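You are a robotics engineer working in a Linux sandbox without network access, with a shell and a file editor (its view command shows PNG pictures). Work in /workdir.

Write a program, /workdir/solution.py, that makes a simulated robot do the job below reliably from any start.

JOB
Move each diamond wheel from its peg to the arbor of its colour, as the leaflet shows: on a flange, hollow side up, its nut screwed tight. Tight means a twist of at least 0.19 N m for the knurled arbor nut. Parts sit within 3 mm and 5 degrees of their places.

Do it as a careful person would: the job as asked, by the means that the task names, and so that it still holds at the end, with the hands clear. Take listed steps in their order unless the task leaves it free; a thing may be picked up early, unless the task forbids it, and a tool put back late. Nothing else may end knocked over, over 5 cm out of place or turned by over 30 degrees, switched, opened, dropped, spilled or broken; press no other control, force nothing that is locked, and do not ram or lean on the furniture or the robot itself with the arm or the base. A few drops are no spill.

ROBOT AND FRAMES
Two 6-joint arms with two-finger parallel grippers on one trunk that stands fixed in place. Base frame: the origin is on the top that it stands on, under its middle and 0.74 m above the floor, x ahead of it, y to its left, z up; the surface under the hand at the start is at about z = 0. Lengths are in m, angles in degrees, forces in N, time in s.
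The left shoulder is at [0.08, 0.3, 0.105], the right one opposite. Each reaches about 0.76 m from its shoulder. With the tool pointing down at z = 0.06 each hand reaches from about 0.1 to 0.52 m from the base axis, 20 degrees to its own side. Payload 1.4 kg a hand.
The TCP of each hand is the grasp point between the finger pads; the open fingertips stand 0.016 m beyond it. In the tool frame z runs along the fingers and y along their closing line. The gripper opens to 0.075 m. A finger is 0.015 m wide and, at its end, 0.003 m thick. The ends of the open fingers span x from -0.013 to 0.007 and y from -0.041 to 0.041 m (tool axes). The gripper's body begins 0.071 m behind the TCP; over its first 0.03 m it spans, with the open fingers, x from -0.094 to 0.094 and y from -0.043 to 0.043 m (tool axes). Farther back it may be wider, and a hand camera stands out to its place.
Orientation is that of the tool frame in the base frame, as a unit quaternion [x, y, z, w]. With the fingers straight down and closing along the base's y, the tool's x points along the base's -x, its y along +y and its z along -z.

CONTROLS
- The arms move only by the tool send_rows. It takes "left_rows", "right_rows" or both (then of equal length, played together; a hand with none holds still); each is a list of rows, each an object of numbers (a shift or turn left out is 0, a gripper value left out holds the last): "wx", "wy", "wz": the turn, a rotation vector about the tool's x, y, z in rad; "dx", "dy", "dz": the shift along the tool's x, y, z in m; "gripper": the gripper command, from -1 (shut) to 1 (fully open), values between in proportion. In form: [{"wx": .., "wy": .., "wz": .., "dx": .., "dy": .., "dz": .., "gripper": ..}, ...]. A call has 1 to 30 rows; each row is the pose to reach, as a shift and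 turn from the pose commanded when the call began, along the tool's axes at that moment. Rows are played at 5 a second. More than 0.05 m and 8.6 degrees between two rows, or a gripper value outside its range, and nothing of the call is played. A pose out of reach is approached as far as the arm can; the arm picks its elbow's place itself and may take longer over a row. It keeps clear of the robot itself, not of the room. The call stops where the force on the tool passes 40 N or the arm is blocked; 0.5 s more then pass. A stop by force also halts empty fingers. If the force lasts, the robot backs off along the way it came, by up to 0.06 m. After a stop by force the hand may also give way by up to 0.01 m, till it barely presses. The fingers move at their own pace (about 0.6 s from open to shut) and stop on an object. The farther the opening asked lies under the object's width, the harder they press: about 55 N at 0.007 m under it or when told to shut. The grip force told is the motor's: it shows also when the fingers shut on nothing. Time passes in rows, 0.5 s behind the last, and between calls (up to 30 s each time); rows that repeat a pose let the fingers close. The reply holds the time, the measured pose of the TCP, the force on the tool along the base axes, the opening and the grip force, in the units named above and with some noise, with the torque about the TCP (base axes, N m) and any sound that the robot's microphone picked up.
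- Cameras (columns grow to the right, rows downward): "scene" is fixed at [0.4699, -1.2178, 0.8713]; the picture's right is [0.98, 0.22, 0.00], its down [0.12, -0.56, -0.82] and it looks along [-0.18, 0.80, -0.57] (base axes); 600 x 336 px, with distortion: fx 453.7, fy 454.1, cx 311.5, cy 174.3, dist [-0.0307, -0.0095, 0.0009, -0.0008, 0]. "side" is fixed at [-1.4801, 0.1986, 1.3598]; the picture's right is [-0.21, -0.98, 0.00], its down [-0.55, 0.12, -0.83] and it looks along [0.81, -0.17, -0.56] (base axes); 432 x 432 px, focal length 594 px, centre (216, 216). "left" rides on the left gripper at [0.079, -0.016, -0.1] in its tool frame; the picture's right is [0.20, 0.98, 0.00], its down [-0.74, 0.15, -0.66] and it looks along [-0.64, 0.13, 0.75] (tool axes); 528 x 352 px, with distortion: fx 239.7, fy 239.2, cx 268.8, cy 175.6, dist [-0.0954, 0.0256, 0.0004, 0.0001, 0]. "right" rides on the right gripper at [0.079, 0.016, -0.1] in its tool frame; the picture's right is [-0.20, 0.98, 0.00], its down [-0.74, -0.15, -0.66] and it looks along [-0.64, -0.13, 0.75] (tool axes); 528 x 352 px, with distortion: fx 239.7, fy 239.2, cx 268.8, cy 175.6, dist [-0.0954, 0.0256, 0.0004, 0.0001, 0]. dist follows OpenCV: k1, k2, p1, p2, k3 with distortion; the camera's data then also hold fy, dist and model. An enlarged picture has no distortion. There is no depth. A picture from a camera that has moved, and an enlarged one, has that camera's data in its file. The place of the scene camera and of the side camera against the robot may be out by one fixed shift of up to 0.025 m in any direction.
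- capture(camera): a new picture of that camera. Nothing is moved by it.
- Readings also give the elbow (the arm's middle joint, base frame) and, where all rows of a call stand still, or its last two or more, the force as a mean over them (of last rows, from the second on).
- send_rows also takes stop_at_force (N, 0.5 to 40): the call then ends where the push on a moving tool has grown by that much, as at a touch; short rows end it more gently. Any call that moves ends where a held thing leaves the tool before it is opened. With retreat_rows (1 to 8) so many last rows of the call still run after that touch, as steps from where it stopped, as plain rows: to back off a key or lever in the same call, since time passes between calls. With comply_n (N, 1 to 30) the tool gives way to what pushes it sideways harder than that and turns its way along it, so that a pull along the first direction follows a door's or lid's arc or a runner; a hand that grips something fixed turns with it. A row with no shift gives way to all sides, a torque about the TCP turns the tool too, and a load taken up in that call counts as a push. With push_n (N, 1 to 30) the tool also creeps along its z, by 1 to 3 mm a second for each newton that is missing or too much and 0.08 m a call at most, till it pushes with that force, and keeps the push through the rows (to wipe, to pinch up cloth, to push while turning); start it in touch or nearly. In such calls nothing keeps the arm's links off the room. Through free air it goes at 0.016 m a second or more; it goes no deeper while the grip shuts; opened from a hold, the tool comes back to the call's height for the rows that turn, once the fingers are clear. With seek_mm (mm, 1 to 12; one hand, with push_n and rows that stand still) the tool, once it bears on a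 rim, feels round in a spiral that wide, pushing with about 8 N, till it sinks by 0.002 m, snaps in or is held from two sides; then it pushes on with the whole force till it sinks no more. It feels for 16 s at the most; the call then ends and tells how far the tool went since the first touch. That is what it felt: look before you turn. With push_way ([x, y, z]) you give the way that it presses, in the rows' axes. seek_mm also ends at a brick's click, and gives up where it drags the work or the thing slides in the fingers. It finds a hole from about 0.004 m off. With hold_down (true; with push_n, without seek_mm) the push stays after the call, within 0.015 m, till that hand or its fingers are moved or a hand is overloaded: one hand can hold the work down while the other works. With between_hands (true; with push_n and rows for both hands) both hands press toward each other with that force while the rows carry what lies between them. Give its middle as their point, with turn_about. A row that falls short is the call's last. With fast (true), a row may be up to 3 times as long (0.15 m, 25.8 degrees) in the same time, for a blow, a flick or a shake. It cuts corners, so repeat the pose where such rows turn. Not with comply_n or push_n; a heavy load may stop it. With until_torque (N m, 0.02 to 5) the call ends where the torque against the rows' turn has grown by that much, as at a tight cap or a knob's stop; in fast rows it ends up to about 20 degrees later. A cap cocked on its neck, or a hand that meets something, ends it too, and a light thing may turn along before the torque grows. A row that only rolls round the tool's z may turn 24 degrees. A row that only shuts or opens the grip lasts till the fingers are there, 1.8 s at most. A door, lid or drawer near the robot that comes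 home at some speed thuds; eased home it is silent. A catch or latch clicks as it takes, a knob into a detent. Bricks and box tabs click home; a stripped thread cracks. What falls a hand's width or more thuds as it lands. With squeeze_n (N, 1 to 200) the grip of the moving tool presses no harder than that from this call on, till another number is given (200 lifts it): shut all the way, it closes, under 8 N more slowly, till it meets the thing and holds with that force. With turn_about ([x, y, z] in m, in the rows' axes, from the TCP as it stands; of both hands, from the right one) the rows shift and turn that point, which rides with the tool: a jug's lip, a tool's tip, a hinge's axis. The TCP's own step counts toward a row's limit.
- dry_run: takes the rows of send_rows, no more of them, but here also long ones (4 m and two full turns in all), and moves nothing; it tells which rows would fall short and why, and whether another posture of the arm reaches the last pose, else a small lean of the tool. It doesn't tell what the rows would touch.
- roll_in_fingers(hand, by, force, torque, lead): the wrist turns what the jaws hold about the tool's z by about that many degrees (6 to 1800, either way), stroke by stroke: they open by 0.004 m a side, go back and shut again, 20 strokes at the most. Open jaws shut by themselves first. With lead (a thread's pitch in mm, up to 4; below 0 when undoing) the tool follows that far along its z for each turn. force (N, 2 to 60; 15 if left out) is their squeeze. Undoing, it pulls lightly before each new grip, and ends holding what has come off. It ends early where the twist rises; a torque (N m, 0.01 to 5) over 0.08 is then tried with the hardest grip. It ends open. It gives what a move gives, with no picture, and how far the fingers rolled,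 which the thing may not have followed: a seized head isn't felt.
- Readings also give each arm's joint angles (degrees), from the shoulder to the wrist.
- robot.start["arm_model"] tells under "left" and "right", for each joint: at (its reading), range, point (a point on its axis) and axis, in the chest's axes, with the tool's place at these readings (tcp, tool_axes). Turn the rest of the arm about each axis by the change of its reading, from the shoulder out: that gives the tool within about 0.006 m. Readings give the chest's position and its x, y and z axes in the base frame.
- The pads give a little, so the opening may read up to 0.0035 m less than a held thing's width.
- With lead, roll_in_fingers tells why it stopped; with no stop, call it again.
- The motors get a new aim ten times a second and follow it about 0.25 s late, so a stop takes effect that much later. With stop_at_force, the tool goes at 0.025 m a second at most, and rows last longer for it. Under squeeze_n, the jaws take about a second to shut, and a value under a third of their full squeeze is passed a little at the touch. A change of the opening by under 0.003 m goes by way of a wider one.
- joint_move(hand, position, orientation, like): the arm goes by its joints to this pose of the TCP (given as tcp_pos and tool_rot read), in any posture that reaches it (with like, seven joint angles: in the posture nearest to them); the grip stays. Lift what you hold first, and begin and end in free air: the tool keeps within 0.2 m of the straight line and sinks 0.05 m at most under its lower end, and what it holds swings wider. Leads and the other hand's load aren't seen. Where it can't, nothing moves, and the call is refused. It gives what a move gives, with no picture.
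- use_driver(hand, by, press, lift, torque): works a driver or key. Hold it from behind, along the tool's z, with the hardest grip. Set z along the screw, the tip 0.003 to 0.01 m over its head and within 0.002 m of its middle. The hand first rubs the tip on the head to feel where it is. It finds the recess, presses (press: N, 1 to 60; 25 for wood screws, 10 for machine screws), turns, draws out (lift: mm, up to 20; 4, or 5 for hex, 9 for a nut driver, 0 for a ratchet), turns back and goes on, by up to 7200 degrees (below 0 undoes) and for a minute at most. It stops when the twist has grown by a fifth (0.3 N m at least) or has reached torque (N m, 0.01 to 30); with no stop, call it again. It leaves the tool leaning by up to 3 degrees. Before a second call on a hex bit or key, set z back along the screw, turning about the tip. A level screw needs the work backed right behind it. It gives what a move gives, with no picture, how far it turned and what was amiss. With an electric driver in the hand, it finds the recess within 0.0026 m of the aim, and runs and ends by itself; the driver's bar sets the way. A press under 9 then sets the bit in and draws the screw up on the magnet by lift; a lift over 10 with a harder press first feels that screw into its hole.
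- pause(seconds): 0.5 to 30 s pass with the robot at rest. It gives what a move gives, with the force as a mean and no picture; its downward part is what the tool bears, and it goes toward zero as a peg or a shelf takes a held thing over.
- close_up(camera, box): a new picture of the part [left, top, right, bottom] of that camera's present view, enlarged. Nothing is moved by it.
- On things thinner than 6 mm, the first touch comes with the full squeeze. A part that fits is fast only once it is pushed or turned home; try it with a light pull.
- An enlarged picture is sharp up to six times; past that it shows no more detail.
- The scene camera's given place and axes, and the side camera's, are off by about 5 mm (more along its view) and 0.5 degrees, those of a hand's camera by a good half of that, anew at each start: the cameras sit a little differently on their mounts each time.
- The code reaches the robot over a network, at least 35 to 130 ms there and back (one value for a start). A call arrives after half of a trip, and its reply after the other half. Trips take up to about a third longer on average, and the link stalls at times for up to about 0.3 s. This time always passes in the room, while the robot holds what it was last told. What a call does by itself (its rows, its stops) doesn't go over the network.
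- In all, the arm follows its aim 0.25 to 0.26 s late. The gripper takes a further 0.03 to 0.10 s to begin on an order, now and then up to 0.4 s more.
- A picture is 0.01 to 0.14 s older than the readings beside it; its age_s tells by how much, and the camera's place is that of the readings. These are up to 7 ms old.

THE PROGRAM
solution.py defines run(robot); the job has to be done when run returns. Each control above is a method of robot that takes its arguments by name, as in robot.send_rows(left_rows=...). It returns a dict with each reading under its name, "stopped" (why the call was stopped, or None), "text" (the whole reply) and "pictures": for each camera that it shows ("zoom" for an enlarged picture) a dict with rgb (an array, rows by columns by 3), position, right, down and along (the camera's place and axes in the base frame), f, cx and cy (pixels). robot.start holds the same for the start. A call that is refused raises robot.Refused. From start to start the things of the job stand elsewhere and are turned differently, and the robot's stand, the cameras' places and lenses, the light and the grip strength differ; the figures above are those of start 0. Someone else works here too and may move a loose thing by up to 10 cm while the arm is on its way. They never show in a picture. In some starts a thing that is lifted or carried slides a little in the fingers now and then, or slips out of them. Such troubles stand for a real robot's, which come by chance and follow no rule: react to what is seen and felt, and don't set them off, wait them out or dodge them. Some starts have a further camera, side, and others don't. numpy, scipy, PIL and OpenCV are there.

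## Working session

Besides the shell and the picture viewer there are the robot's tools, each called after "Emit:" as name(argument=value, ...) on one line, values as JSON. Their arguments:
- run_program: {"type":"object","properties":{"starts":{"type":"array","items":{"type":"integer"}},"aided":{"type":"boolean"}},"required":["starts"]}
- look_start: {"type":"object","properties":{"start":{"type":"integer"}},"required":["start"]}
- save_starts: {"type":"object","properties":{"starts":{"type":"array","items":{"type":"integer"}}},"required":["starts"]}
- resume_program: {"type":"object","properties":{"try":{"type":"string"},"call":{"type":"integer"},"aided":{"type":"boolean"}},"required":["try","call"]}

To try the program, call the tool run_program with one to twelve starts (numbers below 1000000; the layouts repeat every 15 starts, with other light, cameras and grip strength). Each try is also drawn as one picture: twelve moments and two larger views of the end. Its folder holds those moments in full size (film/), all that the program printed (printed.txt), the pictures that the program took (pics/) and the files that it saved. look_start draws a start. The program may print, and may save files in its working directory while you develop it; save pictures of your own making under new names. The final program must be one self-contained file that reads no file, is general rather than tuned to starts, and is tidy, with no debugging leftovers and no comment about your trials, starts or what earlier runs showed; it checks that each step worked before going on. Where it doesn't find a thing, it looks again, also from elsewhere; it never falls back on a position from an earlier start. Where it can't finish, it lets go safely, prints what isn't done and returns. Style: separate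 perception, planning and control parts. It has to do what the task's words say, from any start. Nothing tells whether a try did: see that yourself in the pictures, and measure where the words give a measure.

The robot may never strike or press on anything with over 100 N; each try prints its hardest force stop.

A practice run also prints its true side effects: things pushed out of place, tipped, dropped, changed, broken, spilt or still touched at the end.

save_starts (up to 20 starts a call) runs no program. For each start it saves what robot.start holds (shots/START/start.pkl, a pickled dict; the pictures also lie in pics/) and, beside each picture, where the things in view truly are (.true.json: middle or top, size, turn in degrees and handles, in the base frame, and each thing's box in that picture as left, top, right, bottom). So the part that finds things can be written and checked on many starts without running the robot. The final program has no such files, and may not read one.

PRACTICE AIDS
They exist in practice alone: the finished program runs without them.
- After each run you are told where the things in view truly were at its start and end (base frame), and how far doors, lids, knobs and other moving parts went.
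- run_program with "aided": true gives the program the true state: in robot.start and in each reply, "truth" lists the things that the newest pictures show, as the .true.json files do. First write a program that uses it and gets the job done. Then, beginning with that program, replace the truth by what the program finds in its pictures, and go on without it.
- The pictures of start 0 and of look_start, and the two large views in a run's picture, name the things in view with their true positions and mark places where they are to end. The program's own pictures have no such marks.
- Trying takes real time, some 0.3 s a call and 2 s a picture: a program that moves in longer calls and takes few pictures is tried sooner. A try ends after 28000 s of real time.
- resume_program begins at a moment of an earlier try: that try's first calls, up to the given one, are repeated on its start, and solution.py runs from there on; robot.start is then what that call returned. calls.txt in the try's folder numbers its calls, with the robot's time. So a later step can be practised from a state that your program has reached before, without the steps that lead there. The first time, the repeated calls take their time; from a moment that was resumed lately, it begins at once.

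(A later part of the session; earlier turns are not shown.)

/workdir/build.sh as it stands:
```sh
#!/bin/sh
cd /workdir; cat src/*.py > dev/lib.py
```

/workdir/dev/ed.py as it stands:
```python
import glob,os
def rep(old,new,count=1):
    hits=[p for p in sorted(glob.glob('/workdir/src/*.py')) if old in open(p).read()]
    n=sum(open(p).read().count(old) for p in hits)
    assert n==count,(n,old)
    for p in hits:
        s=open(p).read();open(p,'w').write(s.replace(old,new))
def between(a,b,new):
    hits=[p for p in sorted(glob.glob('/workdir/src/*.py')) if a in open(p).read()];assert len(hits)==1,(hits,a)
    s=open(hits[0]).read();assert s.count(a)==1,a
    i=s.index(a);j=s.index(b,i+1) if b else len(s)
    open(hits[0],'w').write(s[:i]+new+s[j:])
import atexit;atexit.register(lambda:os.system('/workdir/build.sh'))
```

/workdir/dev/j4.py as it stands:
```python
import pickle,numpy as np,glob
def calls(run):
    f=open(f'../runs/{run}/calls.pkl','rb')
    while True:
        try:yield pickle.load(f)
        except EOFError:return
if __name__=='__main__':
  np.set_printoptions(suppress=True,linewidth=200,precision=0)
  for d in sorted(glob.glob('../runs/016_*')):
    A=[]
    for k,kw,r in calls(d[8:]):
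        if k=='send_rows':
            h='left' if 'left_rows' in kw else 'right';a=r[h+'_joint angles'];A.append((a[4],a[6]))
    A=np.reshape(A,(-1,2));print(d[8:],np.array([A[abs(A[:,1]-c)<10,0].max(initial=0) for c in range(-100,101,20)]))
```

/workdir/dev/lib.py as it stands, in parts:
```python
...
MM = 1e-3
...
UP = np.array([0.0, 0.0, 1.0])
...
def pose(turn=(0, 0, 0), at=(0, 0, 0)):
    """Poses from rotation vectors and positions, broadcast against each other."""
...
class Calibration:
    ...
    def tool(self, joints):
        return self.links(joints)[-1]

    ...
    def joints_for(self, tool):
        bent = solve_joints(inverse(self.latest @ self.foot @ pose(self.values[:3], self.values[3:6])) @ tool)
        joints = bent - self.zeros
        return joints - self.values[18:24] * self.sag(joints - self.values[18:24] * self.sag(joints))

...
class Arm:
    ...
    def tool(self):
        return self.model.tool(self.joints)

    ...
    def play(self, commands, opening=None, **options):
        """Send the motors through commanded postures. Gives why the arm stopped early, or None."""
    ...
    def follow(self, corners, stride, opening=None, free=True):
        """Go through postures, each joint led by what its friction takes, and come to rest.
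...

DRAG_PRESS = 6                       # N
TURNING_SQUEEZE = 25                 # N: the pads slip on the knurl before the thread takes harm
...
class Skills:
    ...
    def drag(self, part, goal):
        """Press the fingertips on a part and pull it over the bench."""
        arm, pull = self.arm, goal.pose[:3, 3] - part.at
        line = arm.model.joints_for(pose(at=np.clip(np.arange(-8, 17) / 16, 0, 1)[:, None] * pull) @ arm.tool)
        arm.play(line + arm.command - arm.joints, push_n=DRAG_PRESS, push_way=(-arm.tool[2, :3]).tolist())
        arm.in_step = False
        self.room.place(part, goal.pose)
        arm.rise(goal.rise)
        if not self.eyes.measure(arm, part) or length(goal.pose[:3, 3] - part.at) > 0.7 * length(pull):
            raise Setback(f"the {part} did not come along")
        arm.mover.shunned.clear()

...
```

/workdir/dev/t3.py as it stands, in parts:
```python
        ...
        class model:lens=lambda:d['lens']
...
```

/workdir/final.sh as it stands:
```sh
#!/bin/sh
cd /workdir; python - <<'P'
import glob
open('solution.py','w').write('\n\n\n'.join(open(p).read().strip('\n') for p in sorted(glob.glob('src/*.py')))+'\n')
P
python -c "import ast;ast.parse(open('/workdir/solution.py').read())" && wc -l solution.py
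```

View /workdir/runs/022_start1022/o/0063_measure.jpg

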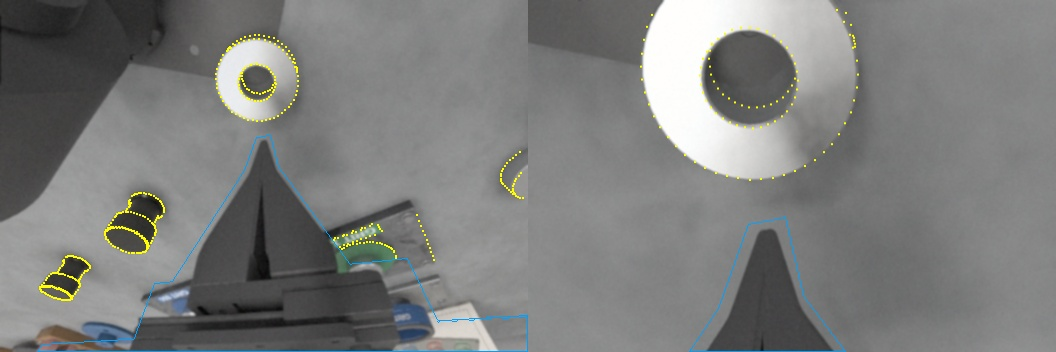

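```bash
cd /workdir/dev; python - <<'P'
from ed import *
rep('''        line = arm.model.joints_for(pose(at=np.clip(np.arange(-8, 17) / 16, 0, 1)[:, None] * pull) @ arm.tool)
        arm.play(line + arm.command - arm.joints, push_n=DRAG_PRESS, push_way=(-arm.tool[2, :3]).tolist())
        arm.in_step = False
''','''        line = np.linspace(0, 1.4, 9)[:, None] * pull - UP * DRAG_PRESS      # the soft wrist trails the pull
        arm.follow(arm.model.joints_for(pose(at=line) @ arm.tool), 4 * MM, free=False)
''')
rep('DRAG_PRESS = 6                       # N','DRAG_PRESS = 5 * MM                  # how far below a part\'s top the fingertips are aimed to drag it')
P
cd ..; ./build.sh; cat solution.py; cat dev/stress.py
```

```text
import sys;sys.path.insert(0,"/workdir/dev")
import wrap
def run(r):wrap.resume(r,"019_start1022",41,"flange",4)
"""Practice only: put parts in odd poses so that the recoveries get exercised."""
import lib
from lib import *
def drops(G,L,N,prob):
    rng=np.random.default_rng(N);done=set();play=Arm.play
    def p(arm,commands,opening=None,**o):
        import sys
        if arm.load and sys._getframe(2).f_code.co_name=='g' and len(commands)>12 and G.get('travel') and arm.load[0] not in done:
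            done.add(arm.load[0])
            if rng.random()<prob[arm.load[0].kind]:
                k=int(rng.integers(1,len(commands)-4));L('INJECTED DROP',arm.load[0],k,len(commands))
                play(arm,commands[:k]);play(arm,commands[k:k+2]+commands[k+1:k+2]*2,min(.075,arm.grip.width+rng.uniform(.005,.02)))
                play(arm,commands[k+1:k+2]*4,0);arm.in_step=False
                return 'injected'
        return play(arm,commands,opening,**o)
    Arm.play=p
    tt=Arm.travel_to
    def t(*a,**k):
        G['travel']=True
        try:return tt(*a,**k)
        finally:G['travel']=False
    Arm.travel_to=t
def upset(G,L,N):
    step=Job.step;done=set();rng=np.random.default_rng(N)
    def force(job,part,new_lean,then):
        arm=job.arms[0];sk=job.use(arm)
        for pick in best_picks(arm.mover,part,part.pose,new_lean,56*DEG):
            opts=[]
            for c,goal,stop in stops(arm.mover,part,pick.grip,free_spots(job.room,part,[arm]),new_lean):
                nxt=[0] if then is None else [p.cost for p in best_picks(arm.mover,part,stop,then,56*DEG)]
                if nxt:opts.append((c+nxt[0]+rng.random(),goal.pose))
                if len(opts)>8:break
            if opts:
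                stop=min(opts,key=lambda o:o[0])[1];L('FORCE',part,round(new_lean/DEG),round(pick.grip.tilt/DEG),(stop[:3,3]*1e3).round())
                sk.move(part,Transfer(0,arm,pick,Goal(stop,PICK_RISE,None)))
                return
        L('FORCE none')
    def s(job,kind):
        if kind not in done and job.choices(kind):
            done.add(kind);part=job.choices(kind)[0][0]
            seq=[np.pi/2] if kind=='flange' or N%3==0 else [np.pi/2,np.pi]
            for a,b in zip(seq,seq[1:]+[None]):
                for _ in range(3):
                    if part in job.room.parts and lean(part.pose)<a-.3:job.attempt(force,job,part,a,b)
            if part in job.room.parts:job.room.lose(part)
        return step(job,kind)
    Job.step=s
def install(G,L,N):
    if 1000<=N<2000:drops(G,L,N,dict(flange=.5,wheel=1,nut=1))
    if 2000<=N<3000:upset(G,L,N)
```

Emit:
resume_program(try="019_start1022", call=41, aided=true)

```text
start 1022: the program ran to its end; ended at 152 s after 68 calls; force stops 0; side effects: none; picture: runs/023_start1022/film.png
truly, at the start (base frame, m): backing flange middle [0.145, -0.199, 0.007], turned 21.0 degrees; green diamond wheel middle [0.449, -0.053, 0.038], turned -45.0 degrees; backing flange middle [0.109, 0.032, 0.007], turned 135.0 degrees; red diamond wheel middle [0.541, -0.145, 0.038], turned -45.0 degrees; backing flange middle [0.061, 0.134, 0.007], turned 172.0 degrees; blue diamond wheel middle [0.357, 0.039, 0.038], turned -45.0 degrees; knurled arbor nut middle [0.379, -0.418, 0.022], turned -180.0 degrees; knurled arbor nut middle [0.231, -0.297, 0.022], turned 84.0 degrees; knurled arbor nut middle [0.616, -0.311, 0.022], turned 155.0 degrees; wheel magazine leaflet middle [0.559, 0.088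, 0.133], turned -42.0 degrees; clamp disc middle [0.679, -0.445, 0.013], turned -5.0 degrees; grinding segment middle [0.73, -0.578, 0.049], turned 45.0 degrees
truly, at the end (base frame, m): backing flange middle [0.09, -0.207, 0.007], turned 18.0 degrees; green diamond wheel middle [0.449, -0.053, 0.038], turned -45.0 degrees; backing flange middle [0.276, 0.018, 0.014], turned 130.0 degrees; red diamond wheel middle [0.541, -0.145, 0.038], turned -45.0 degrees; backing flange middle [0.061, 0.134, 0.007], turned 172.0 degrees; blue diamond wheel middle [0.357, 0.039, 0.038], turned -45.0 degrees; knurled arbor nut middle [0.379, -0.418, 0.022], turned -180.0 degrees; knurled arbor nut middle [0.231, -0.297, 0.022], turned 84.0 degrees; knurled arbor nut middle [0.616, -0.311, 0.022], turned 155.0 degrees; clamp disc middle [0.679, -0.445, 0.013], turned -5.0 degrees; wheel magazine leaflet middle [0.559, 0.088, 0.133], turned -42.0 degrees; grinding segment middle [0.758, -0.55, 0.049], turned 45.0 degrees; grinding segment middle [0.73, -0.578, 0.049], turned 45.0 degrees; grinding segment middle [0.785, -0.523, 0.049], turned 45.0 degrees
the flange did not come along. [61]x1; injected. [87]x1; the held thing left the tool [107]x1;
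```

```bash
cd /workdir; ./lg 023_start1022 56 62; cd dev; python - <<'P'
from j4 import *
C=list(calls('023_start1022'))
for j in range(15,20):
    k,kw,r=C[j]
    if k=='send_rows':
        print(j,k,{a:r['right_'+a] for a in ('tcp_pos','force','moment','joint angles')},r['stopped'],len(kw['right_rows']),{a:round(b,4) for a,b in kw['right_rows'][-1].items()})
P
```

```text
#56 t58  mv r [-0.4 1.9 6.4 -7.9 0.3 -0.2] err [ 0.4 0.4 -0. -0.5 0.2 0.1] [-0.9 1.2 -0.8] F [0.9, 0.6, -1.3] tw -0.02 w 0.0
#57 t60  mv r [0. 1. 0. 0. 0. 0.] err [-0.1 -0.1 0. -0.1 -0.2 -0.2] [-0.2 -0.2 -0.1] F [0.0, -1.3, -1.1] tw -0.07 w 0.0
#57 t60  trim None [-0.6 -0.2 -0. ]
#57 t60 == drag
#58 t64  mv r [-9.3 10.8 -5.4 -6. -0.4 -9.3] err [-0.2 -0.2 -0. 0.2 -0.9 0. ] [-2. -1.1 0.9] F [-0.5, -2.0, -0.6] tw -0.02 w 0.0
#59 t67  mv r [ 0. -2. -6.3 8.3 0. 0. ] err [-0.2 -0.1 0.1 -0.2 -0.1 -0. ] [ 0. 0.5 -0.4] F [-0.4, -0.7, -1.7] tw -0.01 w 0.0
#61 t67  look r True [-0.05 -0.04 -0. ] [ 1.6 -0.8 -0.1] 0.2s
#61 t67  ident flange [-137.8 -186.3 7. ] 0.32 (([-134.2, -204.3, -0. ]), (0.0)) true-seen [-10.8 -13.4 0. ] tilt 0 yaw 18.0 0.9s
#61 t67  LOSE flange [-137.8 -186.3 -0. ] measure true-seen [ -7.2 -31.5 0. ] tilt 0 yaw 18.0
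#61 t67 MEASURE flange False 0.35 [-137.8 -186.3 -0. ] moved [0. 0. 0.] lean 0.0 seat None true-seen [ -7.2 -31.5 0. ] tilt 0 yaw 18.0
#61 t67 PRINT Setback: the flange did not come along.
#61 t67 STEP
#62 t70  jaws 20.0 19.9
15 send_rows {'tcp_pos': [0.1002, -0.163, 0.0376], 'force': [0.9, 0.6, -1.3], 'moment': [0.04, -0.02, 0.02], 'joint angles': [67.4, -30.9, 0.0, 146.1, 54.8, 94.7, 42.1]} None 10 {'wx': 0.0041, 'wy': 0.0014, 'wz': 0.0013, 'dx': 0.0032, 'dy': -0.0024, 'dz': 0.0311}
16 send_rows {'tcp_pos': [0.0995, -0.1641, 0.0354], 'force': [0.0, -1.3, -1.1], 'moment': [0.0, -0.03, 0.07], 'joint angles': [67.3, -29.9, 0.0, 146.1, 54.8, 94.5, 41.9]} None 7 {'wx': 0.0117, 'wy': 0.0114, 'wz': -0.0045, 'dx': 0.0007, 'dy': -0.0001, 'dz': 0.0026}
17 send_rows {'tcp_pos': [0.1414, -0.1429, 0.0334], 'force': [-0.5, -2.0, -0.6], 'moment': [-0.04, 0.12, 0.03], 'joint angles': [57.8, -19.5, 0.0, 140.9, 49.0, 93.0, 32.5]} None 19 {'wx': 0.0153, 'wy': -0.008, 'wz': -0.0051, 'dx': -0.0479, 'dy': -0.0004, 'dz': 0.011}
18 send_rows {'tcp_pos': [0.1419, -0.1424, 0.0651], 'force': [-0.4, -0.7, -1.7], 'moment': [0.02, -0.01, 0.01], 'joint angles': [57.7, -21.4, 0.0, 134.7, 56.9, 92.9, 32.5]} None 10 {'wx': -0.014, 'wy': 0.0083, 'wz': 0.0035, 'dx': -0.0042, 'dy': 0.0026, 'dz': -0.0326}
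```

```bash
cd /workdir/dev; python - <<'P'
from ed import *
rep('''        line = np.linspace(0, 1.4, 9)[:, None] * pull - UP * DRAG_PRESS      # the soft wrist trails the pull
        arm.follow(arm.model.joints_for(pose(at=line) @ arm.tool), 4 * MM, free=False)
''','''        shares = np.maximum(np.arange(-10, 20), 0) / 11              # first bear on it; the soft wrist trails
        line = arm.model.joints_for(pose(at=shares[:, None] * pull) @ arm.tool)
        arm.play(line + arm.command - arm.joints, push_n=DRAG_PRESS, push_way=(-arm.tool[2, :3]).tolist())
        arm.in_step = False
''')
rep('DRAG_PRESS = 5 * MM                  # how far below a part\'s top the fingertips are aimed to drag it','DRAG_PRESS = 2                       # N')
P
cd ..; ./build.sh; ./res 019_start1022 41 flange 3
```

```text
(no output)
```

Emit:
resume_program(try="019_start1022", call=41, aided=true)

```text
start 1022: the program ran to its end; ended at 99 s after 38 calls; force stops 0; side effects: none; picture: runs/024_start1022/film.png
truly, at the start (base frame, m): backing flange middle [0.145, -0.199, 0.007], turned 21.0 degrees; green diamond wheel middle [0.449, -0.053, 0.038], turned -45.0 degrees; backing flange middle [0.109, 0.032, 0.007], turned 135.0 degrees; red diamond wheel middle [0.541, -0.145, 0.038], turned -45.0 degrees; backing flange middle [0.061, 0.134, 0.007], turned 172.0 degrees; blue diamond wheel middle [0.357, 0.039, 0.038], turned -45.0 degrees; knurled arbor nut middle [0.379, -0.418, 0.022], turned -180.0 degrees; knurled arbor nut middle [0.231, -0.297, 0.022], turned 84.0 degrees; knurled arbor nut middle [0.616, -0.311, 0.022], turned 155.0 degrees; wheel magazine leaflet middle [0.559, 0.088, 0.133], turned -42.0 degrees; clamp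 disc middle [0.679, -0.445, 0.013], turned -5.0 degrees; grinding segment middle [0.73, -0.578, 0.049], turned 45.0 degrees
truly, at the end (base frame, m): backing flange middle [0.23, -0.156, 0.007], turned -9.0 degrees; green diamond wheel middle [0.449, -0.053, 0.038], turned -45.0 degrees; backing flange middle [0.109, 0.032, 0.007], turned 135.0 degrees; red diamond wheel middle [0.541, -0.145, 0.038], turned -45.0 degrees; backing flange middle [0.061, 0.134, 0.007], turned 172.0 degrees; blue diamond wheel middle [0.357, 0.039, 0.038], turned -45.0 degrees; knurled arbor nut middle [0.379, -0.418, 0.022], turned -180.0 degrees; knurled arbor nut middle [0.231, -0.297, 0.022], turned 84.0 degrees; knurled arbor nut middle [0.616, -0.311, 0.022], turned 155.0 degrees; wheel magazine leaflet middle [0.559, 0.088, 0.133], turned -42.0 degrees
injected. [77]x1;
```

```bash
cd /workdir; ./lg 024_start1022 57 78 "look|route|jaws"
```

```text
#57 t60  mv r [-0.8 2. 6.4 -7.9 0.1 -0.5] err [ 0.4 0.3 0.1 -0.5 -0. 0.2] [-1.3 0.7 -0.9] F [2.8, -0.8, -0.3] tw -0.05 w 0.0
#58 t62  mv r [0. 0.9 0. 0. 0. 0. ] err [-0.1 0. -0. 0. -0.2 -0.2] [-0.2 -0.1 0.1] F [0.5, -2.1, 0.0] tw -0.01 w 0.0
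#59 t64  mv r [0. 0. 0. 0. 0.4 0. ] err [ 0.1 -0. -0. 0.1 -0.2 0.1] [-0.7 -0.5 0.2] F [0.0, -0.6, -0.1] tw -0.03 w 0.0
#59 t64  trim None [-0.6 -0.6 0.3]
#59 t64 == drag
#62 t74  mv r [ 0. -2.3 -6. 8.4 0. 0. ] err [ 0.1 0.2 -0.1 -0. -0.4 0.3] [-1.6 0.2 0.1] F [0.3, 1.9, -0.7] tw 0.04 w 0.0
#64 t74 MEASURE flange True 0.94 [-137.8 -201.4 -1.9] moved [ 0. -15. -1.9] lean 0.09 seat None true-seen [-0.1 0.6 1.9] tilt 0 yaw 18.0
#64 t74 STEP flange
#64 t74 PLAN flange [-137.8 -201.4 -1.9] -> blue arbor ('right', (1.44), (-5.0), (75.0), ([ 60., -25., 141., 62., -2., 35.]), ([130., 0., 28.])) 0.7s
#64 t74 == reach_for
#67 t79  mv r [ 2.8 -5.8 6.4 4.7 -4.9 2.8] err [ 0.2 -0.1 0.2 0.4 0.1 0.3] [ 0.5 -2.3 -0.2] F [-1.0, 0.9, -1.0] tw -0.03 w 74.8
#69 t79  ident flange [-137.8 -201.4 5.1] 0.72 (([-138.4, -201.1, -0. ]), (0.0)) true-seen [0.5 0.4 0. ] tilt 0 yaw 18.0 1.2s
#69 t79 MEASURE flange True 0.72 [-137.7 -200.4 -1.6] moved [0.1 1.1 0.3] lean 0.09 seat None true-seen [-0.2 -0.4 1.6] tilt 0 yaw 18.0
#69 t79  trim None [-0.9 -3.4 -0.5]
#70 t84  mv r [-0.7 2.8 5.3 -8.4 -0. -0.9] err [-0.3 -0.1 -0.1 -0. -0.1 -0.3] [0.3 0.7 0.4] F [0.9, -2.7, 0.4] tw 0.0 w 74.8
#71 t86  mv r [ 0. 1.7 0. -0.5 0. 0. ] err [-0. -0.1 0. -0. -0. -0. ] [-0.1 0.1 0. ] F [-0.6, -1.7, -0.3] tw -0.01 w 74.8
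#71 t86  trim None [ 0.4 0.1 -0.1]
#71 t86 == take
#73 t90  mv r [-0. -2.8 -6.1 8.8 0. -0. ] err [-0.1 0.5 1.4 -2.9 0.2 0.2] [-0.3 4.1 -8.2] F [-0.3, -0.9, -10.1] tw 0.02 w 48.9
#73 t90 == put
#74 t90 INJECTED DROP flange 8 27
#77 t97 PRINT Setback: the right arm was stopped: injected.
#77 t97 STEP
#77 t97  LOSE flange [-71. -65.4 114.8] recover true-seen [ -10.8 -16.4 -114.7] tilt 0 yaw -9.0
```

```bash
cd /workdir; cp -r src old/src_0530; ./final.sh; cp solution.py old/solution_024.py; cp dev/stub.py solution.py; cat solution.py; df -h /workdir | tail -1
```

```text
2163 solution.py
import sys;sys.path.insert(0,"/workdir/dev")
from wrap import run
/dev/vda        252G   14G   68G  17% /
```

Emit:
run_program(starts=[76,78,80,81,83,85,86,89,90,92,94,97], aided=true)

```text
start 76: the program ran to its end; ended at 1169 s after 618 calls; force stops 0; side effects: none; picture: runs/025_start76/film.png
truly, at the start (base frame, m): backing flange middle [0.102, 0.039, 0.007], turned -13.0 degrees; green diamond wheel middle [0.449, -0.053, 0.038], turned -45.0 degrees; backing flange middle [0.378, 0.241, 0.007], turned -52.0 degrees; red diamond wheel middle [0.541, -0.145, 0.038], turned -45.0 degrees; backing flange middle [0.195, 0.177, 0.007], turned -77.0 degrees; blue diamond wheel middle [0.357, 0.039, 0.038], turned -45.0 degrees; knurled arbor nut middle [0.509, -0.216, 0.022], turned 140.0 degrees; knurled arbor nut middle [0.622, -0.262, 0.022], turned 162.0 degrees; knurled arbor nut middle [0.318, -0.301, 0.022], turned 102.0 degrees; clamp disc middle [0.679, -0.445, 0.013], turned -5.0 degrees; wheel magazine leaflet middle [0.603, 0.018, 0.133], turned -47.0 degrees
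truly, at the end (base frame, m): backing flange middle [0.254, -0.063, 0.035], turned -60.0 degrees; green diamond wheel middle [0.255, -0.064, 0.056], turned -4.0 degrees; red diamond wheel middle [0.346, -0.156, 0.056], turned -31.0 degrees; backing flange middle [0.438, -0.248, 0.035], turned -145.0 degrees; blue diamond wheel middle [0.439, -0.248, 0.056], turned -79.0 degrees; knurled arbor nut middle [0.438, -0.247, 0.072], turned 87.0 degrees; knurled arbor nut middle [0.255, -0.064, 0.072], turned -130.0 degrees; knurled arbor nut middle [0.346, -0.156, 0.072], turned 139.0 degrees
out of reach. [115, 154, 215, 220]x7; the left arm finds no free way. [150]x1; the nut did not come down on the wheel. [434, 451]x2; calls 618 real 1119 cpu 109

start 78: the program ran to its end; ended at 963 s after 537 calls; force stops 0; side effects: none; picture: runs/025_start78/film.png
truly, at the start (base frame, m): backing flange middle [0.338, 0.208, 0.007], turned 78.0 degrees; green diamond wheel middle [0.414, -0.088, 0.038], turned -45.0 degrees; backing flange middle [0.124, -0.013, 0.007], turned 104.0 degrees; red diamond wheel middle [0.506, -0.18, 0.038], turned -45.0 degrees; backing flange middle [0.251, 0.243, 0.007], turned -150.0 degrees; blue diamond wheel middle [0.322, 0.004, 0.038], turned -45.0 degrees; knurled arbor nut middle [0.202, -0.235, 0.022], turned 137.0 degrees; knurled arbor nut middle [0.623, -0.304, 0.022], turned 166.0 degrees; knurled arbor nut middle [0.3, -0.457, 0.022], turned -110.0 degrees; clamp disc middle [0.643, -0.481, 0.013], turned -5.0 degrees; wheel magazine leaflet middle [0.542, 0.023, 0.133], turned -47.0 degrees; grinding segment middle [0.722, -0.586, 0.049], turned 45.0 degrees; grinding segment middle [0.695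, -0.613, 0.049], turned 45.0 degrees
truly, at the end (base frame, m): backing flange middle [0.219, -0.099, 0.035], turned -12.0 degrees; green diamond wheel middle [0.219, -0.099, 0.056], turned 56.0 degrees; backing flange middle [0.403, -0.283, 0.035], turned 37.0 degrees; red diamond wheel middle [0.311, -0.191, 0.056], turned -41.0 degrees; backing flange middle [0.311, -0.191, 0.035], turned 165.0 degrees; blue diamond wheel middle [0.403, -0.283, 0.056], turned -95.0 degrees; knurled arbor nut middle [0.403, -0.283, 0.072], turned 144.0 degrees; knurled arbor nut middle [0.219, -0.099, 0.072], turned -140.0 degrees; knurled arbor nut middle [0.311, -0.191, 0.072], turned -49.0 degrees
the left arm finds no free way. [194, 195, 196]x3; calls 537 real 980 cpu 84

start 80: the program ran to its end; ended at 1117 s after 567 calls; force stops 0; side effects: none; picture: runs/025_start80/film.png
truly, at the start (base frame, m): backing flange middle [0.117, -0.084, 0.007], turned -151.0 degrees; green diamond wheel middle [0.449, -0.053, 0.038], turned -45.0 degrees; backing flange middle [0.073, 0.132, 0.007], turned -176.0 degrees; red diamond wheel middle [0.541, -0.145, 0.038], turned -45.0 degrees; backing flange middle [0.368, 0.209, 0.007], turned 85.0 degrees; blue diamond wheel middle [0.357, 0.039, 0.038], turned -45.0 degrees; knurled arbor nut middle [0.242, -0.296, 0.022], turned 49.0 degrees; knurled arbor nut middle [0.537, -0.315, 0.022], turned 24.0 degrees; knurled arbor nut middle [0.623, -0.328, 0.022], turned 36.0 degrees; clamp disc middle [0.679, -0.445, 0.013], turned -5.0 degrees; wheel magazine leaflet middle [0.606, 0.042, 0.133], turned -44.0 degrees; grinding segment middle [0.73, -0.578, 0.049], turned 45.0 degrees; grinding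 segment middle [0.758, -0.55, 0.049], turned 45.0 degrees
truly, at the end (base frame, m): backing flange middle [0.438, -0.247, 0.035], turned 112.0 degrees; green diamond wheel middle [0.255, -0.064, 0.056], turned -5.0 degrees; backing flange middle [0.347, -0.156, 0.035], turned 106.0 degrees; red diamond wheel middle [0.346, -0.156, 0.056], turned 37.0 degrees; backing flange middle [0.254, -0.064, 0.035], turned 25.0 degrees; blue diamond wheel middle [0.438, -0.248, 0.056], turned -57.0 degrees; knurled arbor nut middle [0.438, -0.247, 0.072], turned 86.0 degrees; knurled arbor nut middle [0.346, -0.156, 0.072], turned 159.0 degrees; knurled arbor nut middle [0.255, -0.064, 0.072], turned 93.0 degrees
the held thing left the tool [111, 148]x2; the nut did not get tight. [547]x1; calls 567 real 1064 cpu 77

start 81: the program ran to its end; ended at 884 s after 434 calls; force stops 0; side effects: none; picture: runs/025_start81/film.png
truly, at the start (base frame, m): backing flange middle [0.237, 0.167, 0.007], turned -16.0 degrees; green diamond wheel middle [0.414, -0.088, 0.038], turned -45.0 degrees; backing flange middle [0.188, 0.035, 0.007], turned -134.0 degrees; red diamond wheel middle [0.506, -0.18, 0.038], turned -45.0 degrees; backing flange middle [0.138, -0.242, 0.007], turned -63.0 degrees; blue diamond wheel middle [0.322, 0.004, 0.038], turned -45.0 degrees; knurled arbor nut middle [0.57, -0.367, 0.022], turned 83.0 degrees; knurled arbor nut middle [0.247, -0.447, 0.022], turned -91.0 degrees; knurled arbor nut middle [0.656, -0.314, 0.022], turned 136.0 degrees; wheel magazine leaflet middle [0.55, 0.032, 0.133], turned -48.0 degrees
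truly, at the end (base frame, m): backing flange middle [0.22, -0.099, 0.035], turned 81.0 degrees; green diamond wheel middle [0.219, -0.099, 0.056], turned -40.0 degrees; backing flange middle [0.311, -0.191, 0.035], turned -179.0 degrees; red diamond wheel middle [0.311, -0.191, 0.056], turned 5.0 degrees; backing flange middle [0.403, -0.283, 0.035], turned -137.0 degrees; blue diamond wheel middle [0.403, -0.283, 0.056], turned -101.0 degrees; knurled arbor nut middle [0.311, -0.191, 0.072], turned 113.0 degrees; knurled arbor nut middle [0.403, -0.283, 0.072], turned -114.0 degrees; knurled arbor nut middle [0.219, -0.099, 0.072], turned -173.0 degrees
calls 434 real 870 cpu 56

start 83: the program ran to its end; ended at 928 s after 513 calls; force stops 0; side effects: none; picture: runs/025_start83/film.png
truly, at the start (base frame, m): backing flange middle [0.182, 0.044, 0.007], turned 139.0 degrees; green diamond wheel middle [0.414, -0.088, 0.038], turned -45.0 degrees; backing flange middle [0.07, -0.097, 0.007], turned -141.0 degrees; red diamond wheel middle [0.506, -0.18, 0.038], turned -45.0 degrees; backing flange middle [0.207, 0.151, 0.007], turned -178.0 degrees; blue diamond wheel middle [0.322, 0.004, 0.038], turned -45.0 degrees; knurled arbor nut middle [0.389, -0.458, 0.022], turned -5.0 degrees; knurled arbor nut middle [0.532, -0.3, 0.022], turned -19.0 degrees; knurled arbor nut middle [0.678, -0.204, 0.022], turned -139.0 degrees; clamp disc middle [0.643, -0.481, 0.013], turned -5.0 degrees; wheel magazine leaflet middle [0.521, 0.05, 0.133], turned -47.0 degrees; grinding segment middle [0.695, -0.613, 0.049], turned 45.0 degrees; grinding segment middle [0.722, -0.586, 0.049], turned 45.0 degrees; grinding segment middle [0.75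, -0.558, 0.049], turned 45.0 degrees
truly, at the end (base frame, m): backing flange middle [0.219, -0.099, 0.035], turned 92.0 degrees; green diamond wheel middle [0.219, -0.1, 0.056], turned -23.0 degrees; backing flange middle [0.403, -0.283, 0.035], turned -166.0 degrees; red diamond wheel middle [0.311, -0.191, 0.056], turned -57.0 degrees; backing flange middle [0.311, -0.191, 0.035], turned 129.0 degrees; blue diamond wheel middle [0.404, -0.283, 0.056], turned -96.0 degrees; knurled arbor nut middle [0.403, -0.283, 0.072], turned 54.0 degrees; knurled arbor nut middle [0.311, -0.191, 0.072], turned -93.0 degrees; knurled arbor nut middle [0.219, -0.099, 0.072], turned -93.0 degrees
the held thing left the tool [129]x1; calls 513 real 953 cpu 66

start 85: the program ran to its end; ended at 839 s after 466 calls; force stops 0; side effects: none; picture: runs/025_start85/film.png
truly, at the start (base frame, m): backing flange middle [0.11, -0.019, 0.007], turned -15.0 degrees; green diamond wheel middle [0.414, -0.088, 0.038], turned -45.0 degrees; backing flange middle [0.2, 0.182, 0.007], turned 158.0 degrees; red diamond wheel middle [0.506, -0.18, 0.038], turned -45.0 degrees; backing flange middle [0.143, -0.145, 0.007], turned -176.0 degrees; blue diamond wheel middle [0.322, 0.004, 0.038], turned -45.0 degrees; knurled arbor nut middle [0.239, -0.286, 0.022], turned -133.0 degrees; knurled arbor nut middle [0.619, -0.327, 0.022], turned -89.0 degrees; knurled arbor nut middle [0.497, -0.423, 0.022], turned -10.0 degrees; wheel magazine leaflet middle [0.572, -0.004, 0.133], turned -46.0 degrees; clamp disc middle [0.643, -0.481, 0.013], turned -5.0 degrees; grinding segment middle [0.695, -0.613, 0.049], turned 45.0 degrees; grinding segment middle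 [0.722, -0.586, 0.049], turned 45.0 degrees; grinding segment middle [0.75, -0.558, 0.049], turned 45.0 degrees
truly, at the end (base frame, m): backing flange middle [0.311, -0.191, 0.035], turned -32.0 degrees; green diamond wheel middle [0.219, -0.099, 0.056], turned -26.0 degrees; backing flange middle [0.219, -0.099, 0.035], turned 137.0 degrees; red diamond wheel middle [0.311, -0.191, 0.056], turned -9.0 degrees; backing flange middle [0.403, -0.283, 0.035], turned 155.0 degrees; blue diamond wheel middle [0.403, -0.283, 0.056], turned -85.0 degrees; knurled arbor nut middle [0.403, -0.283, 0.072], turned -118.0 degrees; knurled arbor nut middle [0.619, -0.419, 0.027], turned 163.0 degrees; knurled arbor nut middle [0.311, -0.191, 0.072], turned 28.0 degrees
the held thing left the tool [391]x1; no nut can be brought to its arbor. [396, 398, 464]x3; the fingers did not close on the nut. [463]x1; Not done: the nut of the green arbor. [466]x1; calls 466 real 875 cpu 109

start 86: the program ran to its end; ended at 946 s after 500 calls; force stops 0; side effects: none; picture: runs/025_start86/film.png
truly, at the start (base frame, m): backing flange middle [0.133, 0.039, 0.007], turned 119.0 degrees; green diamond wheel middle [0.378, -0.053, 0.038], turned -45.0 degrees; backing flange middle [0.048, 0.149, 0.007], turned -99.0 degrees; red diamond wheel middle [0.47, -0.145, 0.038], turned -45.0 degrees; backing flange middle [0.144, -0.194, 0.007], turned 15.0 degrees; blue diamond wheel middle [0.286, 0.039, 0.038], turned -45.0 degrees; knurled arbor nut middle [0.62, -0.261, 0.022], turned -116.0 degrees; knurled arbor nut middle [0.486, -0.336, 0.022], turned 18.0 degrees; knurled arbor nut middle [0.381, -0.371, 0.022], turned 125.0 degrees; clamp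 disc middle [0.608, -0.445, 0.013], turned -5.0 degrees; wheel magazine leaflet middle [0.517, 0.024, 0.133], turned -45.0 degrees; grinding segment middle [0.659, -0.578, 0.049], turned 45.0 degrees; grinding segment middle [0.715, -0.523, 0.049], turned 45.0 degrees; grinding segment middle [0.742, -0.495, 0.049], turned 45.0 degrees; segment holder middle [0.728, -0.509, 0.011], turned -45.0 degrees; grinding segment middle [0.77, -0.468, 0.049], turned 45.0 degrees
truly, at the end (base frame, m): backing flange middle [0.184, -0.063, 0.035], turned 82.0 degrees; green diamond wheel middle [0.184, -0.063, 0.056], turned -26.0 degrees; backing flange middle [0.275, -0.155, 0.035], turned -99.0 degrees; red diamond wheel middle [0.276, -0.155, 0.056], turned -1.0 degrees; backing flange middle [0.368, -0.247, 0.035], turned 15.0 degrees; blue diamond wheel middle [0.367, -0.248, 0.056], turned -88.0 degrees; knurled arbor nut middle [0.276, -0.156, 0.072], turned -78.0 degrees; knurled arbor nut middle [0.184, -0.064, 0.072], turned 138.0 degrees; knurled arbor nut middle [0.368, -0.247, 0.072], turned 156.0 degrees
the right arm finds no free way. [106, 116, 117]x3; out of reach. [112]x1; calls 500 real 964 cpu 77

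start 89: the program ran to its end; ended at 876 s after 485 calls; force stops 0; side effects: none; picture: runs/025_start89/film.png
truly, at the start (base frame, m): backing flange middle [0.149, -0.143, 0.007], turned -75.0 degrees; green diamond wheel middle [0.414, -0.018, 0.038], turned -45.0 degrees; backing flange middle [0.174, 0.218, 0.007], turned 174.0 degrees; red diamond wheel middle [0.506, -0.11, 0.038], turned -45.0 degrees; backing flange middle [0.272, 0.247, 0.007], turned -125.0 degrees; blue diamond wheel middle [0.322, 0.074, 0.038], turned -45.0 degrees; knurled arbor nut middle [0.267, -0.34, 0.022], turned 124.0 degrees; knurled arbor nut middle [0.565, -0.22, 0.022], turned 33.0 degrees; knurled arbor nut middle [0.296, -0.249, 0.022], turned 69.0 degrees; clamp disc middle [0.643, -0.41, 0.013], turned -5.0 degrees; wheel magazine leaflet middle [0.569, 0.074, 0.133], turned -46.0 degrees; grinding segment middle [0.695, -0.543, 0.049], turned 45.0 degrees; grinding segment middle [0.722, -0.515, 0.049], turned 45.0 degrees; grinding segment middle [0.75, -0.488, 0.049], turned 45.0 degrees; grinding segment middle [0.777, -0.46, 0.049], turned 45.0 degrees; segment holder middle [0.764, -0.474, 0.011], turned -45.0 degrees
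truly, at the end (base frame, m): backing flange middle [0.403, -0.212, 0.035], turned -105.0 degrees; green diamond wheel middle [0.219, -0.029, 0.056], turned -33.0 degrees; backing flange middle [0.219, -0.029, 0.035], turned -142.0 degrees; red diamond wheel middle [0.311, -0.121, 0.056], turned -35.0 degrees; backing flange middle [0.312, -0.12, 0.035], turned -118.0 degrees; blue diamond wheel middle [0.403, -0.212, 0.056], turned -108.0 degrees; knurled arbor nut middle [0.403, -0.212, 0.072], turned -159.0 degrees; knurled arbor nut middle [0.311, -0.12, 0.072], turned 101.0 degrees; knurled arbor nut middle [0.219, -0.028, 0.072], turned 166.0 degrees
calls 485 real 894 cpu 64

start 90: the program ran to its end; ended at 906 s after 555 calls; force stops 0; side effects: none; picture: runs/025_start90/film.png
truly, at the start (base frame, m): backing flange middle [0.295, 0.209, 0.007], turned 123.0 degrees; green diamond wheel middle [0.414, -0.088, 0.038], turned -45.0 degrees; backing flange middle [0.142, -0.189, 0.007], turned 21.0 degrees; red diamond wheel middle [0.506, -0.18, 0.038], turned -45.0 degrees; backing flange middle [0.117, -0.043, 0.007], turned 101.0 degrees; blue diamond wheel middle [0.322, 0.004, 0.038], turned -45.0 degrees; knurled arbor nut middle [0.454, -0.438, 0.022], turned -40.0 degrees; knurled arbor nut middle [0.231, -0.302, 0.022], turned 4.0 degrees; knurled arbor nut middle [0.591, -0.288, 0.022], turned 117.0 degrees; clamp disc middle [0.643, -0.481, 0.013], turned -5.0 degrees; wheel magazine leaflet middle [0.541, 0.04, 0.133], turned -46.0 degrees; grinding segment middle [0.695, -0.613, 0.049], turned 45.0 degrees; grinding segment middle [0.722, -0.586, 0.049], turned 45.0 degrees; grinding segment middle [0.75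, -0.558, 0.049], turned 45.0 degrees
truly, at the end (base frame, m): backing flange middle [0.219, -0.099, 0.035], turned 124.0 degrees; green diamond wheel middle [0.219, -0.099, 0.056], turned -14.0 degrees; backing flange middle [0.403, -0.283, 0.035], turned 69.0 degrees; red diamond wheel middle [0.311, -0.191, 0.056], turned -9.0 degrees; backing flange middle [0.311, -0.191, 0.035], turned 159.0 degrees; blue diamond wheel middle [0.404, -0.283, 0.056], turned -90.0 degrees; knurled arbor nut middle [0.311, -0.191, 0.072], turned -11.0 degrees; knurled arbor nut middle [0.403, -0.283, 0.072], turned -13.0 degrees; knurled arbor nut middle [0.219, -0.099, 0.072], turned -26.0 degrees
the held thing left the tool [180]x1; calls 555 real 988 cpu 73

start 92: the program ran to its end; ended at 964 s after 480 calls; force stops 1, the hardest at 40 N; side effects: none; picture: runs/025_start92/film.png
truly, at the start (base frame, m): backing flange middle [0.145, -0.199, 0.007], turned 21.0 degrees; green diamond wheel middle [0.449, -0.053, 0.038], turned -45.0 degrees; backing flange middle [0.109, 0.032, 0.007], turned 135.0 degrees; red diamond wheel middle [0.541, -0.145, 0.038], turned -45.0 degrees; backing flange middle [0.061, 0.134, 0.007], turned 172.0 degrees; blue diamond wheel middle [0.357, 0.039, 0.038], turned -45.0 degrees; knurled arbor nut middle [0.379, -0.418, 0.022], turned -180.0 degrees; knurled arbor nut middle [0.231, -0.297, 0.022], turned 84.0 degrees; knurled arbor nut middle [0.616, -0.311, 0.022], turned 155.0 degrees; wheel magazine leaflet middle [0.56, 0.088, 0.133], turned -43.0 degrees; clamp disc middle [0.679, -0.445, 0.013], turned -5.0 degrees; grinding segment middle [0.73, -0.578, 0.049], turned 45.0 degrees; grinding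 segment middle [0.758, -0.55, 0.049], turned 45.0 degrees
truly, at the end (base frame, m): backing flange middle [0.438, -0.248, 0.035], turned 22.0 degrees; green diamond wheel middle [0.254, -0.064, 0.056], turned -30.0 degrees; backing flange middle [0.346, -0.155, 0.035], turned 82.0 degrees; red diamond wheel middle [0.347, -0.155, 0.056], turned -4.0 degrees; backing flange middle [0.255, -0.064, 0.035], turned 14.0 degrees; blue diamond wheel middle [0.439, -0.248, 0.056], turned -49.0 degrees; knurled arbor nut middle [0.346, -0.156, 0.072], turned -127.0 degrees; knurled arbor nut middle [0.438, -0.247, 0.072], turned 16.0 degrees; knurled arbor nut middle [0.255, -0.064, 0.072], turned -149.0 degrees
the right arm finds no free way. [109]x1; the force on the tool passed its limit at 40 N (the readings [390]x1; calls 480 real 979 cpu 72

start 94: the program ran to its end; ended at 911 s after 497 calls; force stops 0; side effects: none; picture: runs/025_start94/film.png
truly, at the start (base frame, m): backing flange middle [0.23, -0.236, 0.007], turned -160.0 degrees; green diamond wheel middle [0.414, -0.088, 0.038], turned -45.0 degrees; backing flange middle [0.17, 0.116, 0.007], turned -54.0 degrees; red diamond wheel middle [0.505, -0.179, 0.038], turned -45.0 degrees; backing flange middle [0.198, 0.03, 0.007], turned 3.0 degrees; blue diamond wheel middle [0.322, 0.004, 0.038], turned -45.0 degrees; knurled arbor nut middle [0.581, -0.273, 0.022], turned -133.0 degrees; knurled arbor nut middle [0.571, -0.35, 0.022], turned 53.0 degrees; knurled arbor nut middle [0.666, -0.23, 0.022], turned -82.0 degrees; wheel magazine leaflet middle [0.551, 0.049, 0.133], turned -45.0 degrees; clamp disc middle [0.643, -0.481, 0.013], turned -5.0 degrees;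 grinding segment middle [0.695, -0.613, 0.049], turned 45.0 degrees; grinding segment middle [0.722, -0.586, 0.049], turned 45.0 degrees; grinding segment middle [0.75, -0.558, 0.049], turned 45.0 degrees
truly, at the end (base frame, m): backing flange middle [0.403, -0.283, 0.035], turned 132.0 degrees; green diamond wheel middle [0.219, -0.1, 0.056], turned -24.0 degrees; backing flange middle [0.22, -0.099, 0.035], turned -77.0 degrees; red diamond wheel middle [0.311, -0.191, 0.056], turned -55.0 degrees; backing flange middle [0.311, -0.191, 0.035], turned -26.0 degrees; blue diamond wheel middle [0.403, -0.283, 0.056], turned -98.0 degrees; knurled arbor nut middle [0.311, -0.191, 0.072], turned -110.0 degrees; knurled arbor nut middle [0.403, -0.283, 0.072], turned 60.0 degrees; knurled arbor nut middle [0.219, -0.099, 0.072], turned -20.0 degrees
calls 497 real 927 cpu 63

start 97: the program ran to its end; ended at 920 s after 451 calls; force stops 0; side effects: none; picture: runs/025_start97/film.png
truly, at the start (base frame, m): backing flange middle [0.148, 0.008, 0.007], turned -160.0 degrees; green diamond wheel middle [0.449, -0.053, 0.038], turned -45.0 degrees; backing flange middle [0.159, 0.125, 0.007], turned 158.0 degrees; red diamond wheel middle [0.541, -0.145, 0.038], turned -45.0 degrees; backing flange middle [0.308, 0.157, 0.007], turned -42.0 degrees; blue diamond wheel middle [0.357, 0.039, 0.038], turned -45.0 degrees; knurled arbor nut middle [0.73, -0.264, 0.022], turned -34.0 degrees; knurled arbor nut middle [0.351, -0.354, 0.022], turned 55.0 degrees; knurled arbor nut middle [0.586, -0.26, 0.022], turned 47.0 degrees; clamp disc middle [0.679, -0.445, 0.013], turned -5.0 degrees; wheel magazine leaflet middle [0.592,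 0.075, 0.133], turned -45.0 degrees; grinding segment middle [0.73, -0.578, 0.049], turned 45.0 degrees; grinding segment middle [0.758, -0.55, 0.049], turned 45.0 degrees
truly, at the end (base frame, m): backing flange middle [0.438, -0.248, 0.035], turned 147.0 degrees; green diamond wheel middle [0.255, -0.064, 0.056], turned -41.0 degrees; backing flange middle [0.346, -0.155, 0.035], turned 150.0 degrees; red diamond wheel middle [0.346, -0.155, 0.056], turned -102.0 degrees; backing flange middle [0.254, -0.064, 0.035], turned -117.0 degrees; blue diamond wheel middle [0.438, -0.247, 0.056], turned -72.0 degrees; knurled arbor nut middle [0.255, -0.064, 0.072], turned 19.0 degrees; knurled arbor nut middle [0.438, -0.247, 0.072], turned 70.0 degrees; knurled arbor nut middle [0.346, -0.156, 0.072], turned 55.0 degrees
calls 451 real 911 cpu 56
```

```bash
cd /workdir; W=170 ./lg 025_start85 384 400 "route|jaws|trim"; echo; W=170 ./lg 025_start85 450 466 "route|trim"; ls runs/025_start85/o | tail -22 | tr '\n' ' '
```

```text
#384 t692  mv r [ 0. -0.4 0. 0. 0. 0. ] err [-0.1 0.4 -0.1 0.1 -0. -0.1] [ 0.3 -0.9 -3. ] F [2.8, -0.7, 0.5] tw 0.02 w 62.0
#385 t694  mv r [ 0. -0.3 0. 0. 0. 0. ] err [-0. 0.4 -0.2 0.1 -0. -0.1] [ 0.2 -0.2 -2.7] F [1.1, 1.4, -1.1] tw 0.06 w 62.0
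#386 t696  mv r [ 0. -0.3 0. 0.6 -0.5 0. ] err [ 0.1 0.3 -0. -0.1 -0.3 0.1] [-0.9 1.6 -2.1] F [0.7, 0.3, -2.1] tw 0.02 w 62.0
#387 t698  mv r [ 0. -0.2 0. 0. 0.6 0. ] err [ 0. 0.2 -0.2 0.1 -0.1 0. ] [-0.4 0.8 -1. ] F [-0.8, -0.5, -2.2] tw 0.01 w 62.0
#387 t698 == take
#389 t702  mv r [ 0. 0. -7.3 7.3 0. 0. ] err [0.2 0.8 0.2 1.2 0.1 0.1] [ -5.4 -3. -11. ] F [-9.5, 0.2, -6.1] tw -0.02 w 37.0
#389 t702 == put
#391 t706 PRINT Setback: the right arm was stopped: stopped in row 11 (right hand): the held thing left the tool; the commanded pose is now the measured one.
#391 t706 STEP
#391 t706  LOSE nut [271.3 -13.3 95.9] recover true-seen [-141.2 12.5 -45.9] tilt 0 yaw -118.0
#394 t711  mv r [ 0. -1.6 -5.4 7. 0. 0. ] err [ 0.2 -1. -0.5 -0.2 -0. -0.1] [2.5 2.1 8.8] F [-0.9, 0.1, 1.1] tw -0.02 w 20.0
#394 t711 STEP nut
#395 t711  look r True [-0.13 -0.01 -0.1 ] [-0.7 -0.7 -0.4] 0.2s
#396 t711  ident nut [342. 26. 22.] 0.59 (([333.7, 16.9, 32.4]), (104.59)) true-seen [25.2 23.7 0.1] tilt 159 yaw 164.0 1.1s
#396 t711  examined 0.68
#396 t711 SEARCH missing [] 1.5s
#396 t711 PLAN nut [333.7 16.9 32.4] -> green arbor None 0.1s
#396 t711  LOSE nut [333.7 16.9 32.4] start_afresh true-seen [25.2 23.7 0.1] tilt 159 yaw 164.0
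#396 t711 PRINT Setback: no nut can be brought to its arbor.
#396 t711 STEP
#396 t711 STEP nut
#397 t711  look r True [-0.1 -0.03 -0.08] [-0.5 -0.5 -0.4] 0.1s
#398 t711  ident nut [342. 26. 22.] 0.58 (([332.8, 14.9, 26.7]), (92.85)) true-seen [26.4 24.2 1.4] tilt 159 yaw 164.0 1.3s
#398 t711  examined 0.67
#398 t711 SEARCH missing [] 1.7s
#398 t711 PLAN nut [332.8 14.9 26.7] -> green arbor None 0.1s
#398 t711  LOSE nut [332.8 14.9 26.7] start_afresh true-seen [26.4 24.2 1.4] tilt 159 yaw 164.0
#398 t711 PRINT Setback: no nut can be brought to its arbor.
#398 t711 STEP
#398 t711 STEP nut
#399 t711  look r True [-0.08 -0.04 -0.08] [-0.5 -0.5 -0.3] 0.2s
#400 t711  ident nut [346. 28. 22.] 0.57 (([332.6, 14.5, 27.1]), (93.23)) true-seen [26.6 24.7 1.2] tilt 159 yaw 164.0 1.5s
#400 t711  examined 0.63

#450 t804  mv r [ 0.5 -0.5 3.1 -5. 2.3 -1.2] err [ 0. 0.3 0. 0.3 -0.6 -0. ] [-1.9 0.6 -4.1] F [2.7, 0.6, -1.0] tw -0.05 w 62.0
#452 t804  look r False [0. 0. 0.] [0. 0. 0.] 0.3s
#452 t804  ident nut [359.9 56.3 28.9] 0.59 (([357.7, 60.7, 54.9]), (174.24)) true-seen [19.8 -5.9 -6. ] tilt 159 yaw 164.0 1.1s
#452 t804 MEASURE nut True 0.59 [343.4 57.6 16.3] moved [ 2.8 -0.4 -2.2] lean 57.33 seat None true-seen [14.3 -3. -1.2] tilt 159 yaw 164.0
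#453 t808  mv r [ 0. 0. 0. -0.8 1.2 0. ] err [-0. -0.1 0.1 -0.5 0.1 0. ] [1.3 0.7 1.2] F [0.1, -1.2, -0.3] tw 0.01 w 62.0
#454 t811  mv r [ -1.9 5.3 0.4 -10.3 0.4 -4.4] err [0.4 0.4 0.4 0.2 0.2 0.3] [-4.3 1. -6.3] F [-0.5, 0.3, -0.6] tw -0.05 w 62.0
#455 t813  mv r [ 0. 0.3 0. -2. 1.9 0. ] err [ 0.1 -0.2 0.2 -0.3 -0.4 -0.1] [-0.5 1.5 1.4] F [3.5, -0.1, -0.5] tw -0.03 w 62.0
#456 t815  mv r [0. 0.2 0. 0. 0.6 0. ] err [ 0.1 -0.1 -0.3 0.3 -0.3 0. ] [-0.5 1.6 1.7] F [2.1, 0.7, 0.5] tw -0.03 w 62.0
#457 t817  mv r [0. 0.2 0. 0. 0.6 0. ] err [-0. 0.2 0.1 -0.2 0.2 -0. ] [ 0.3 -0.8 -1.8] F [-0.5, -0.1, -0.8] tw 0.05 w 62.0
#458 t819  mv r [ 0. -0.2 0. 0. 0. 0. ] err [-0. 0.3 -0.2 0.2 0. 0.1] [ 0.2 -0.2 -1.9] F [-4.8, 0.1, -0.8] tw 0.02 w 62.0
#459 t821  mv r [ 0. -0.2 0. 0. -0.4 0. ] err [ 0. 0.2 -0. 0. 0.2 -0. ] [-0.2 -0.3 -1.8] F [-4.0, 0.2, -1.2] tw 0.04 w 62.0
#460 t823  mv r [ 0. -0.2 0. 0. 0. 0. ] err [ 0. -0. 0.2 -0.2 -0. -0. ] [-0.2 0.3 -0.4] F [-3.0, -0.6, -1.4] tw 0.06 w 62.0
#460 t823 == take
#461 t825  jaws 0.0 32.5
#462 t826  jaws 62.0 62.5
#463 t829  mv r [ 3. -7.8 5.3 4.2 2. 2.7] err [-0. 0.4 -1. 0.8 0. -0. ] [1.4 0.8 1.6] F [-2.9, 0.4, -2.0] tw 0.01 w 62.5
#463 t829 PRINT Setback: the fingers did not close on the nut.
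#463 t829 STEP
#464 t832  mv r [ 0. -1.9 -7.1 9. 0. 0. ] err [-0.1 0.1 -0.7 0.3 -0. 0. ] [1.4 0.6 3. ] F [5.7, 0.1, 1.3] tw 0.01 w 62.5
#464 t832 STEP nut
#464 t832 PLAN nut [343.4 57.6 16.3] -> green arbor None 0.1s
#464 t832  LOSE nut [343.4 57.6 16.3] start_afresh true-seen [17.1 -0.1 -1.2] tilt 162 yaw 163.0
#464 t832 PRINT Setback: no nut can be brought to its arbor.
#464 t832 STEP
#466 t839  mv r [-89.6 -33.6 -33.7 51.2 -37.8 -33.9] err [-0.4 -1.2 0.3 0.5 -0.4 -0.2] [-6.3 4.9 3.3] F [-1.8, -1.9, 5.2] tw -0.04 w 62.5
#466 t839 PRINT Not done: the nut of the green arbor.
#466 t839 END
0422_search.jpg 0427_ident.jpg 0427_job.pkl 0427_measure.jpg 0429_ident.jpg 0430_ident.jpg 0430_search.jpg 0434_ident.jpg 0435_ident.jpg 0435_search.jpg 0440_ident.jpg 0440_job.pkl 0440_measure.jpg 0442_ident.jpg 0442_search.jpg 0447_ident.jpg 0447_job.pkl 0447_measure.jpg 0452_ident.jpg 0452_measure.jpg 0463_job.pkl 0464_job.pkl 
```

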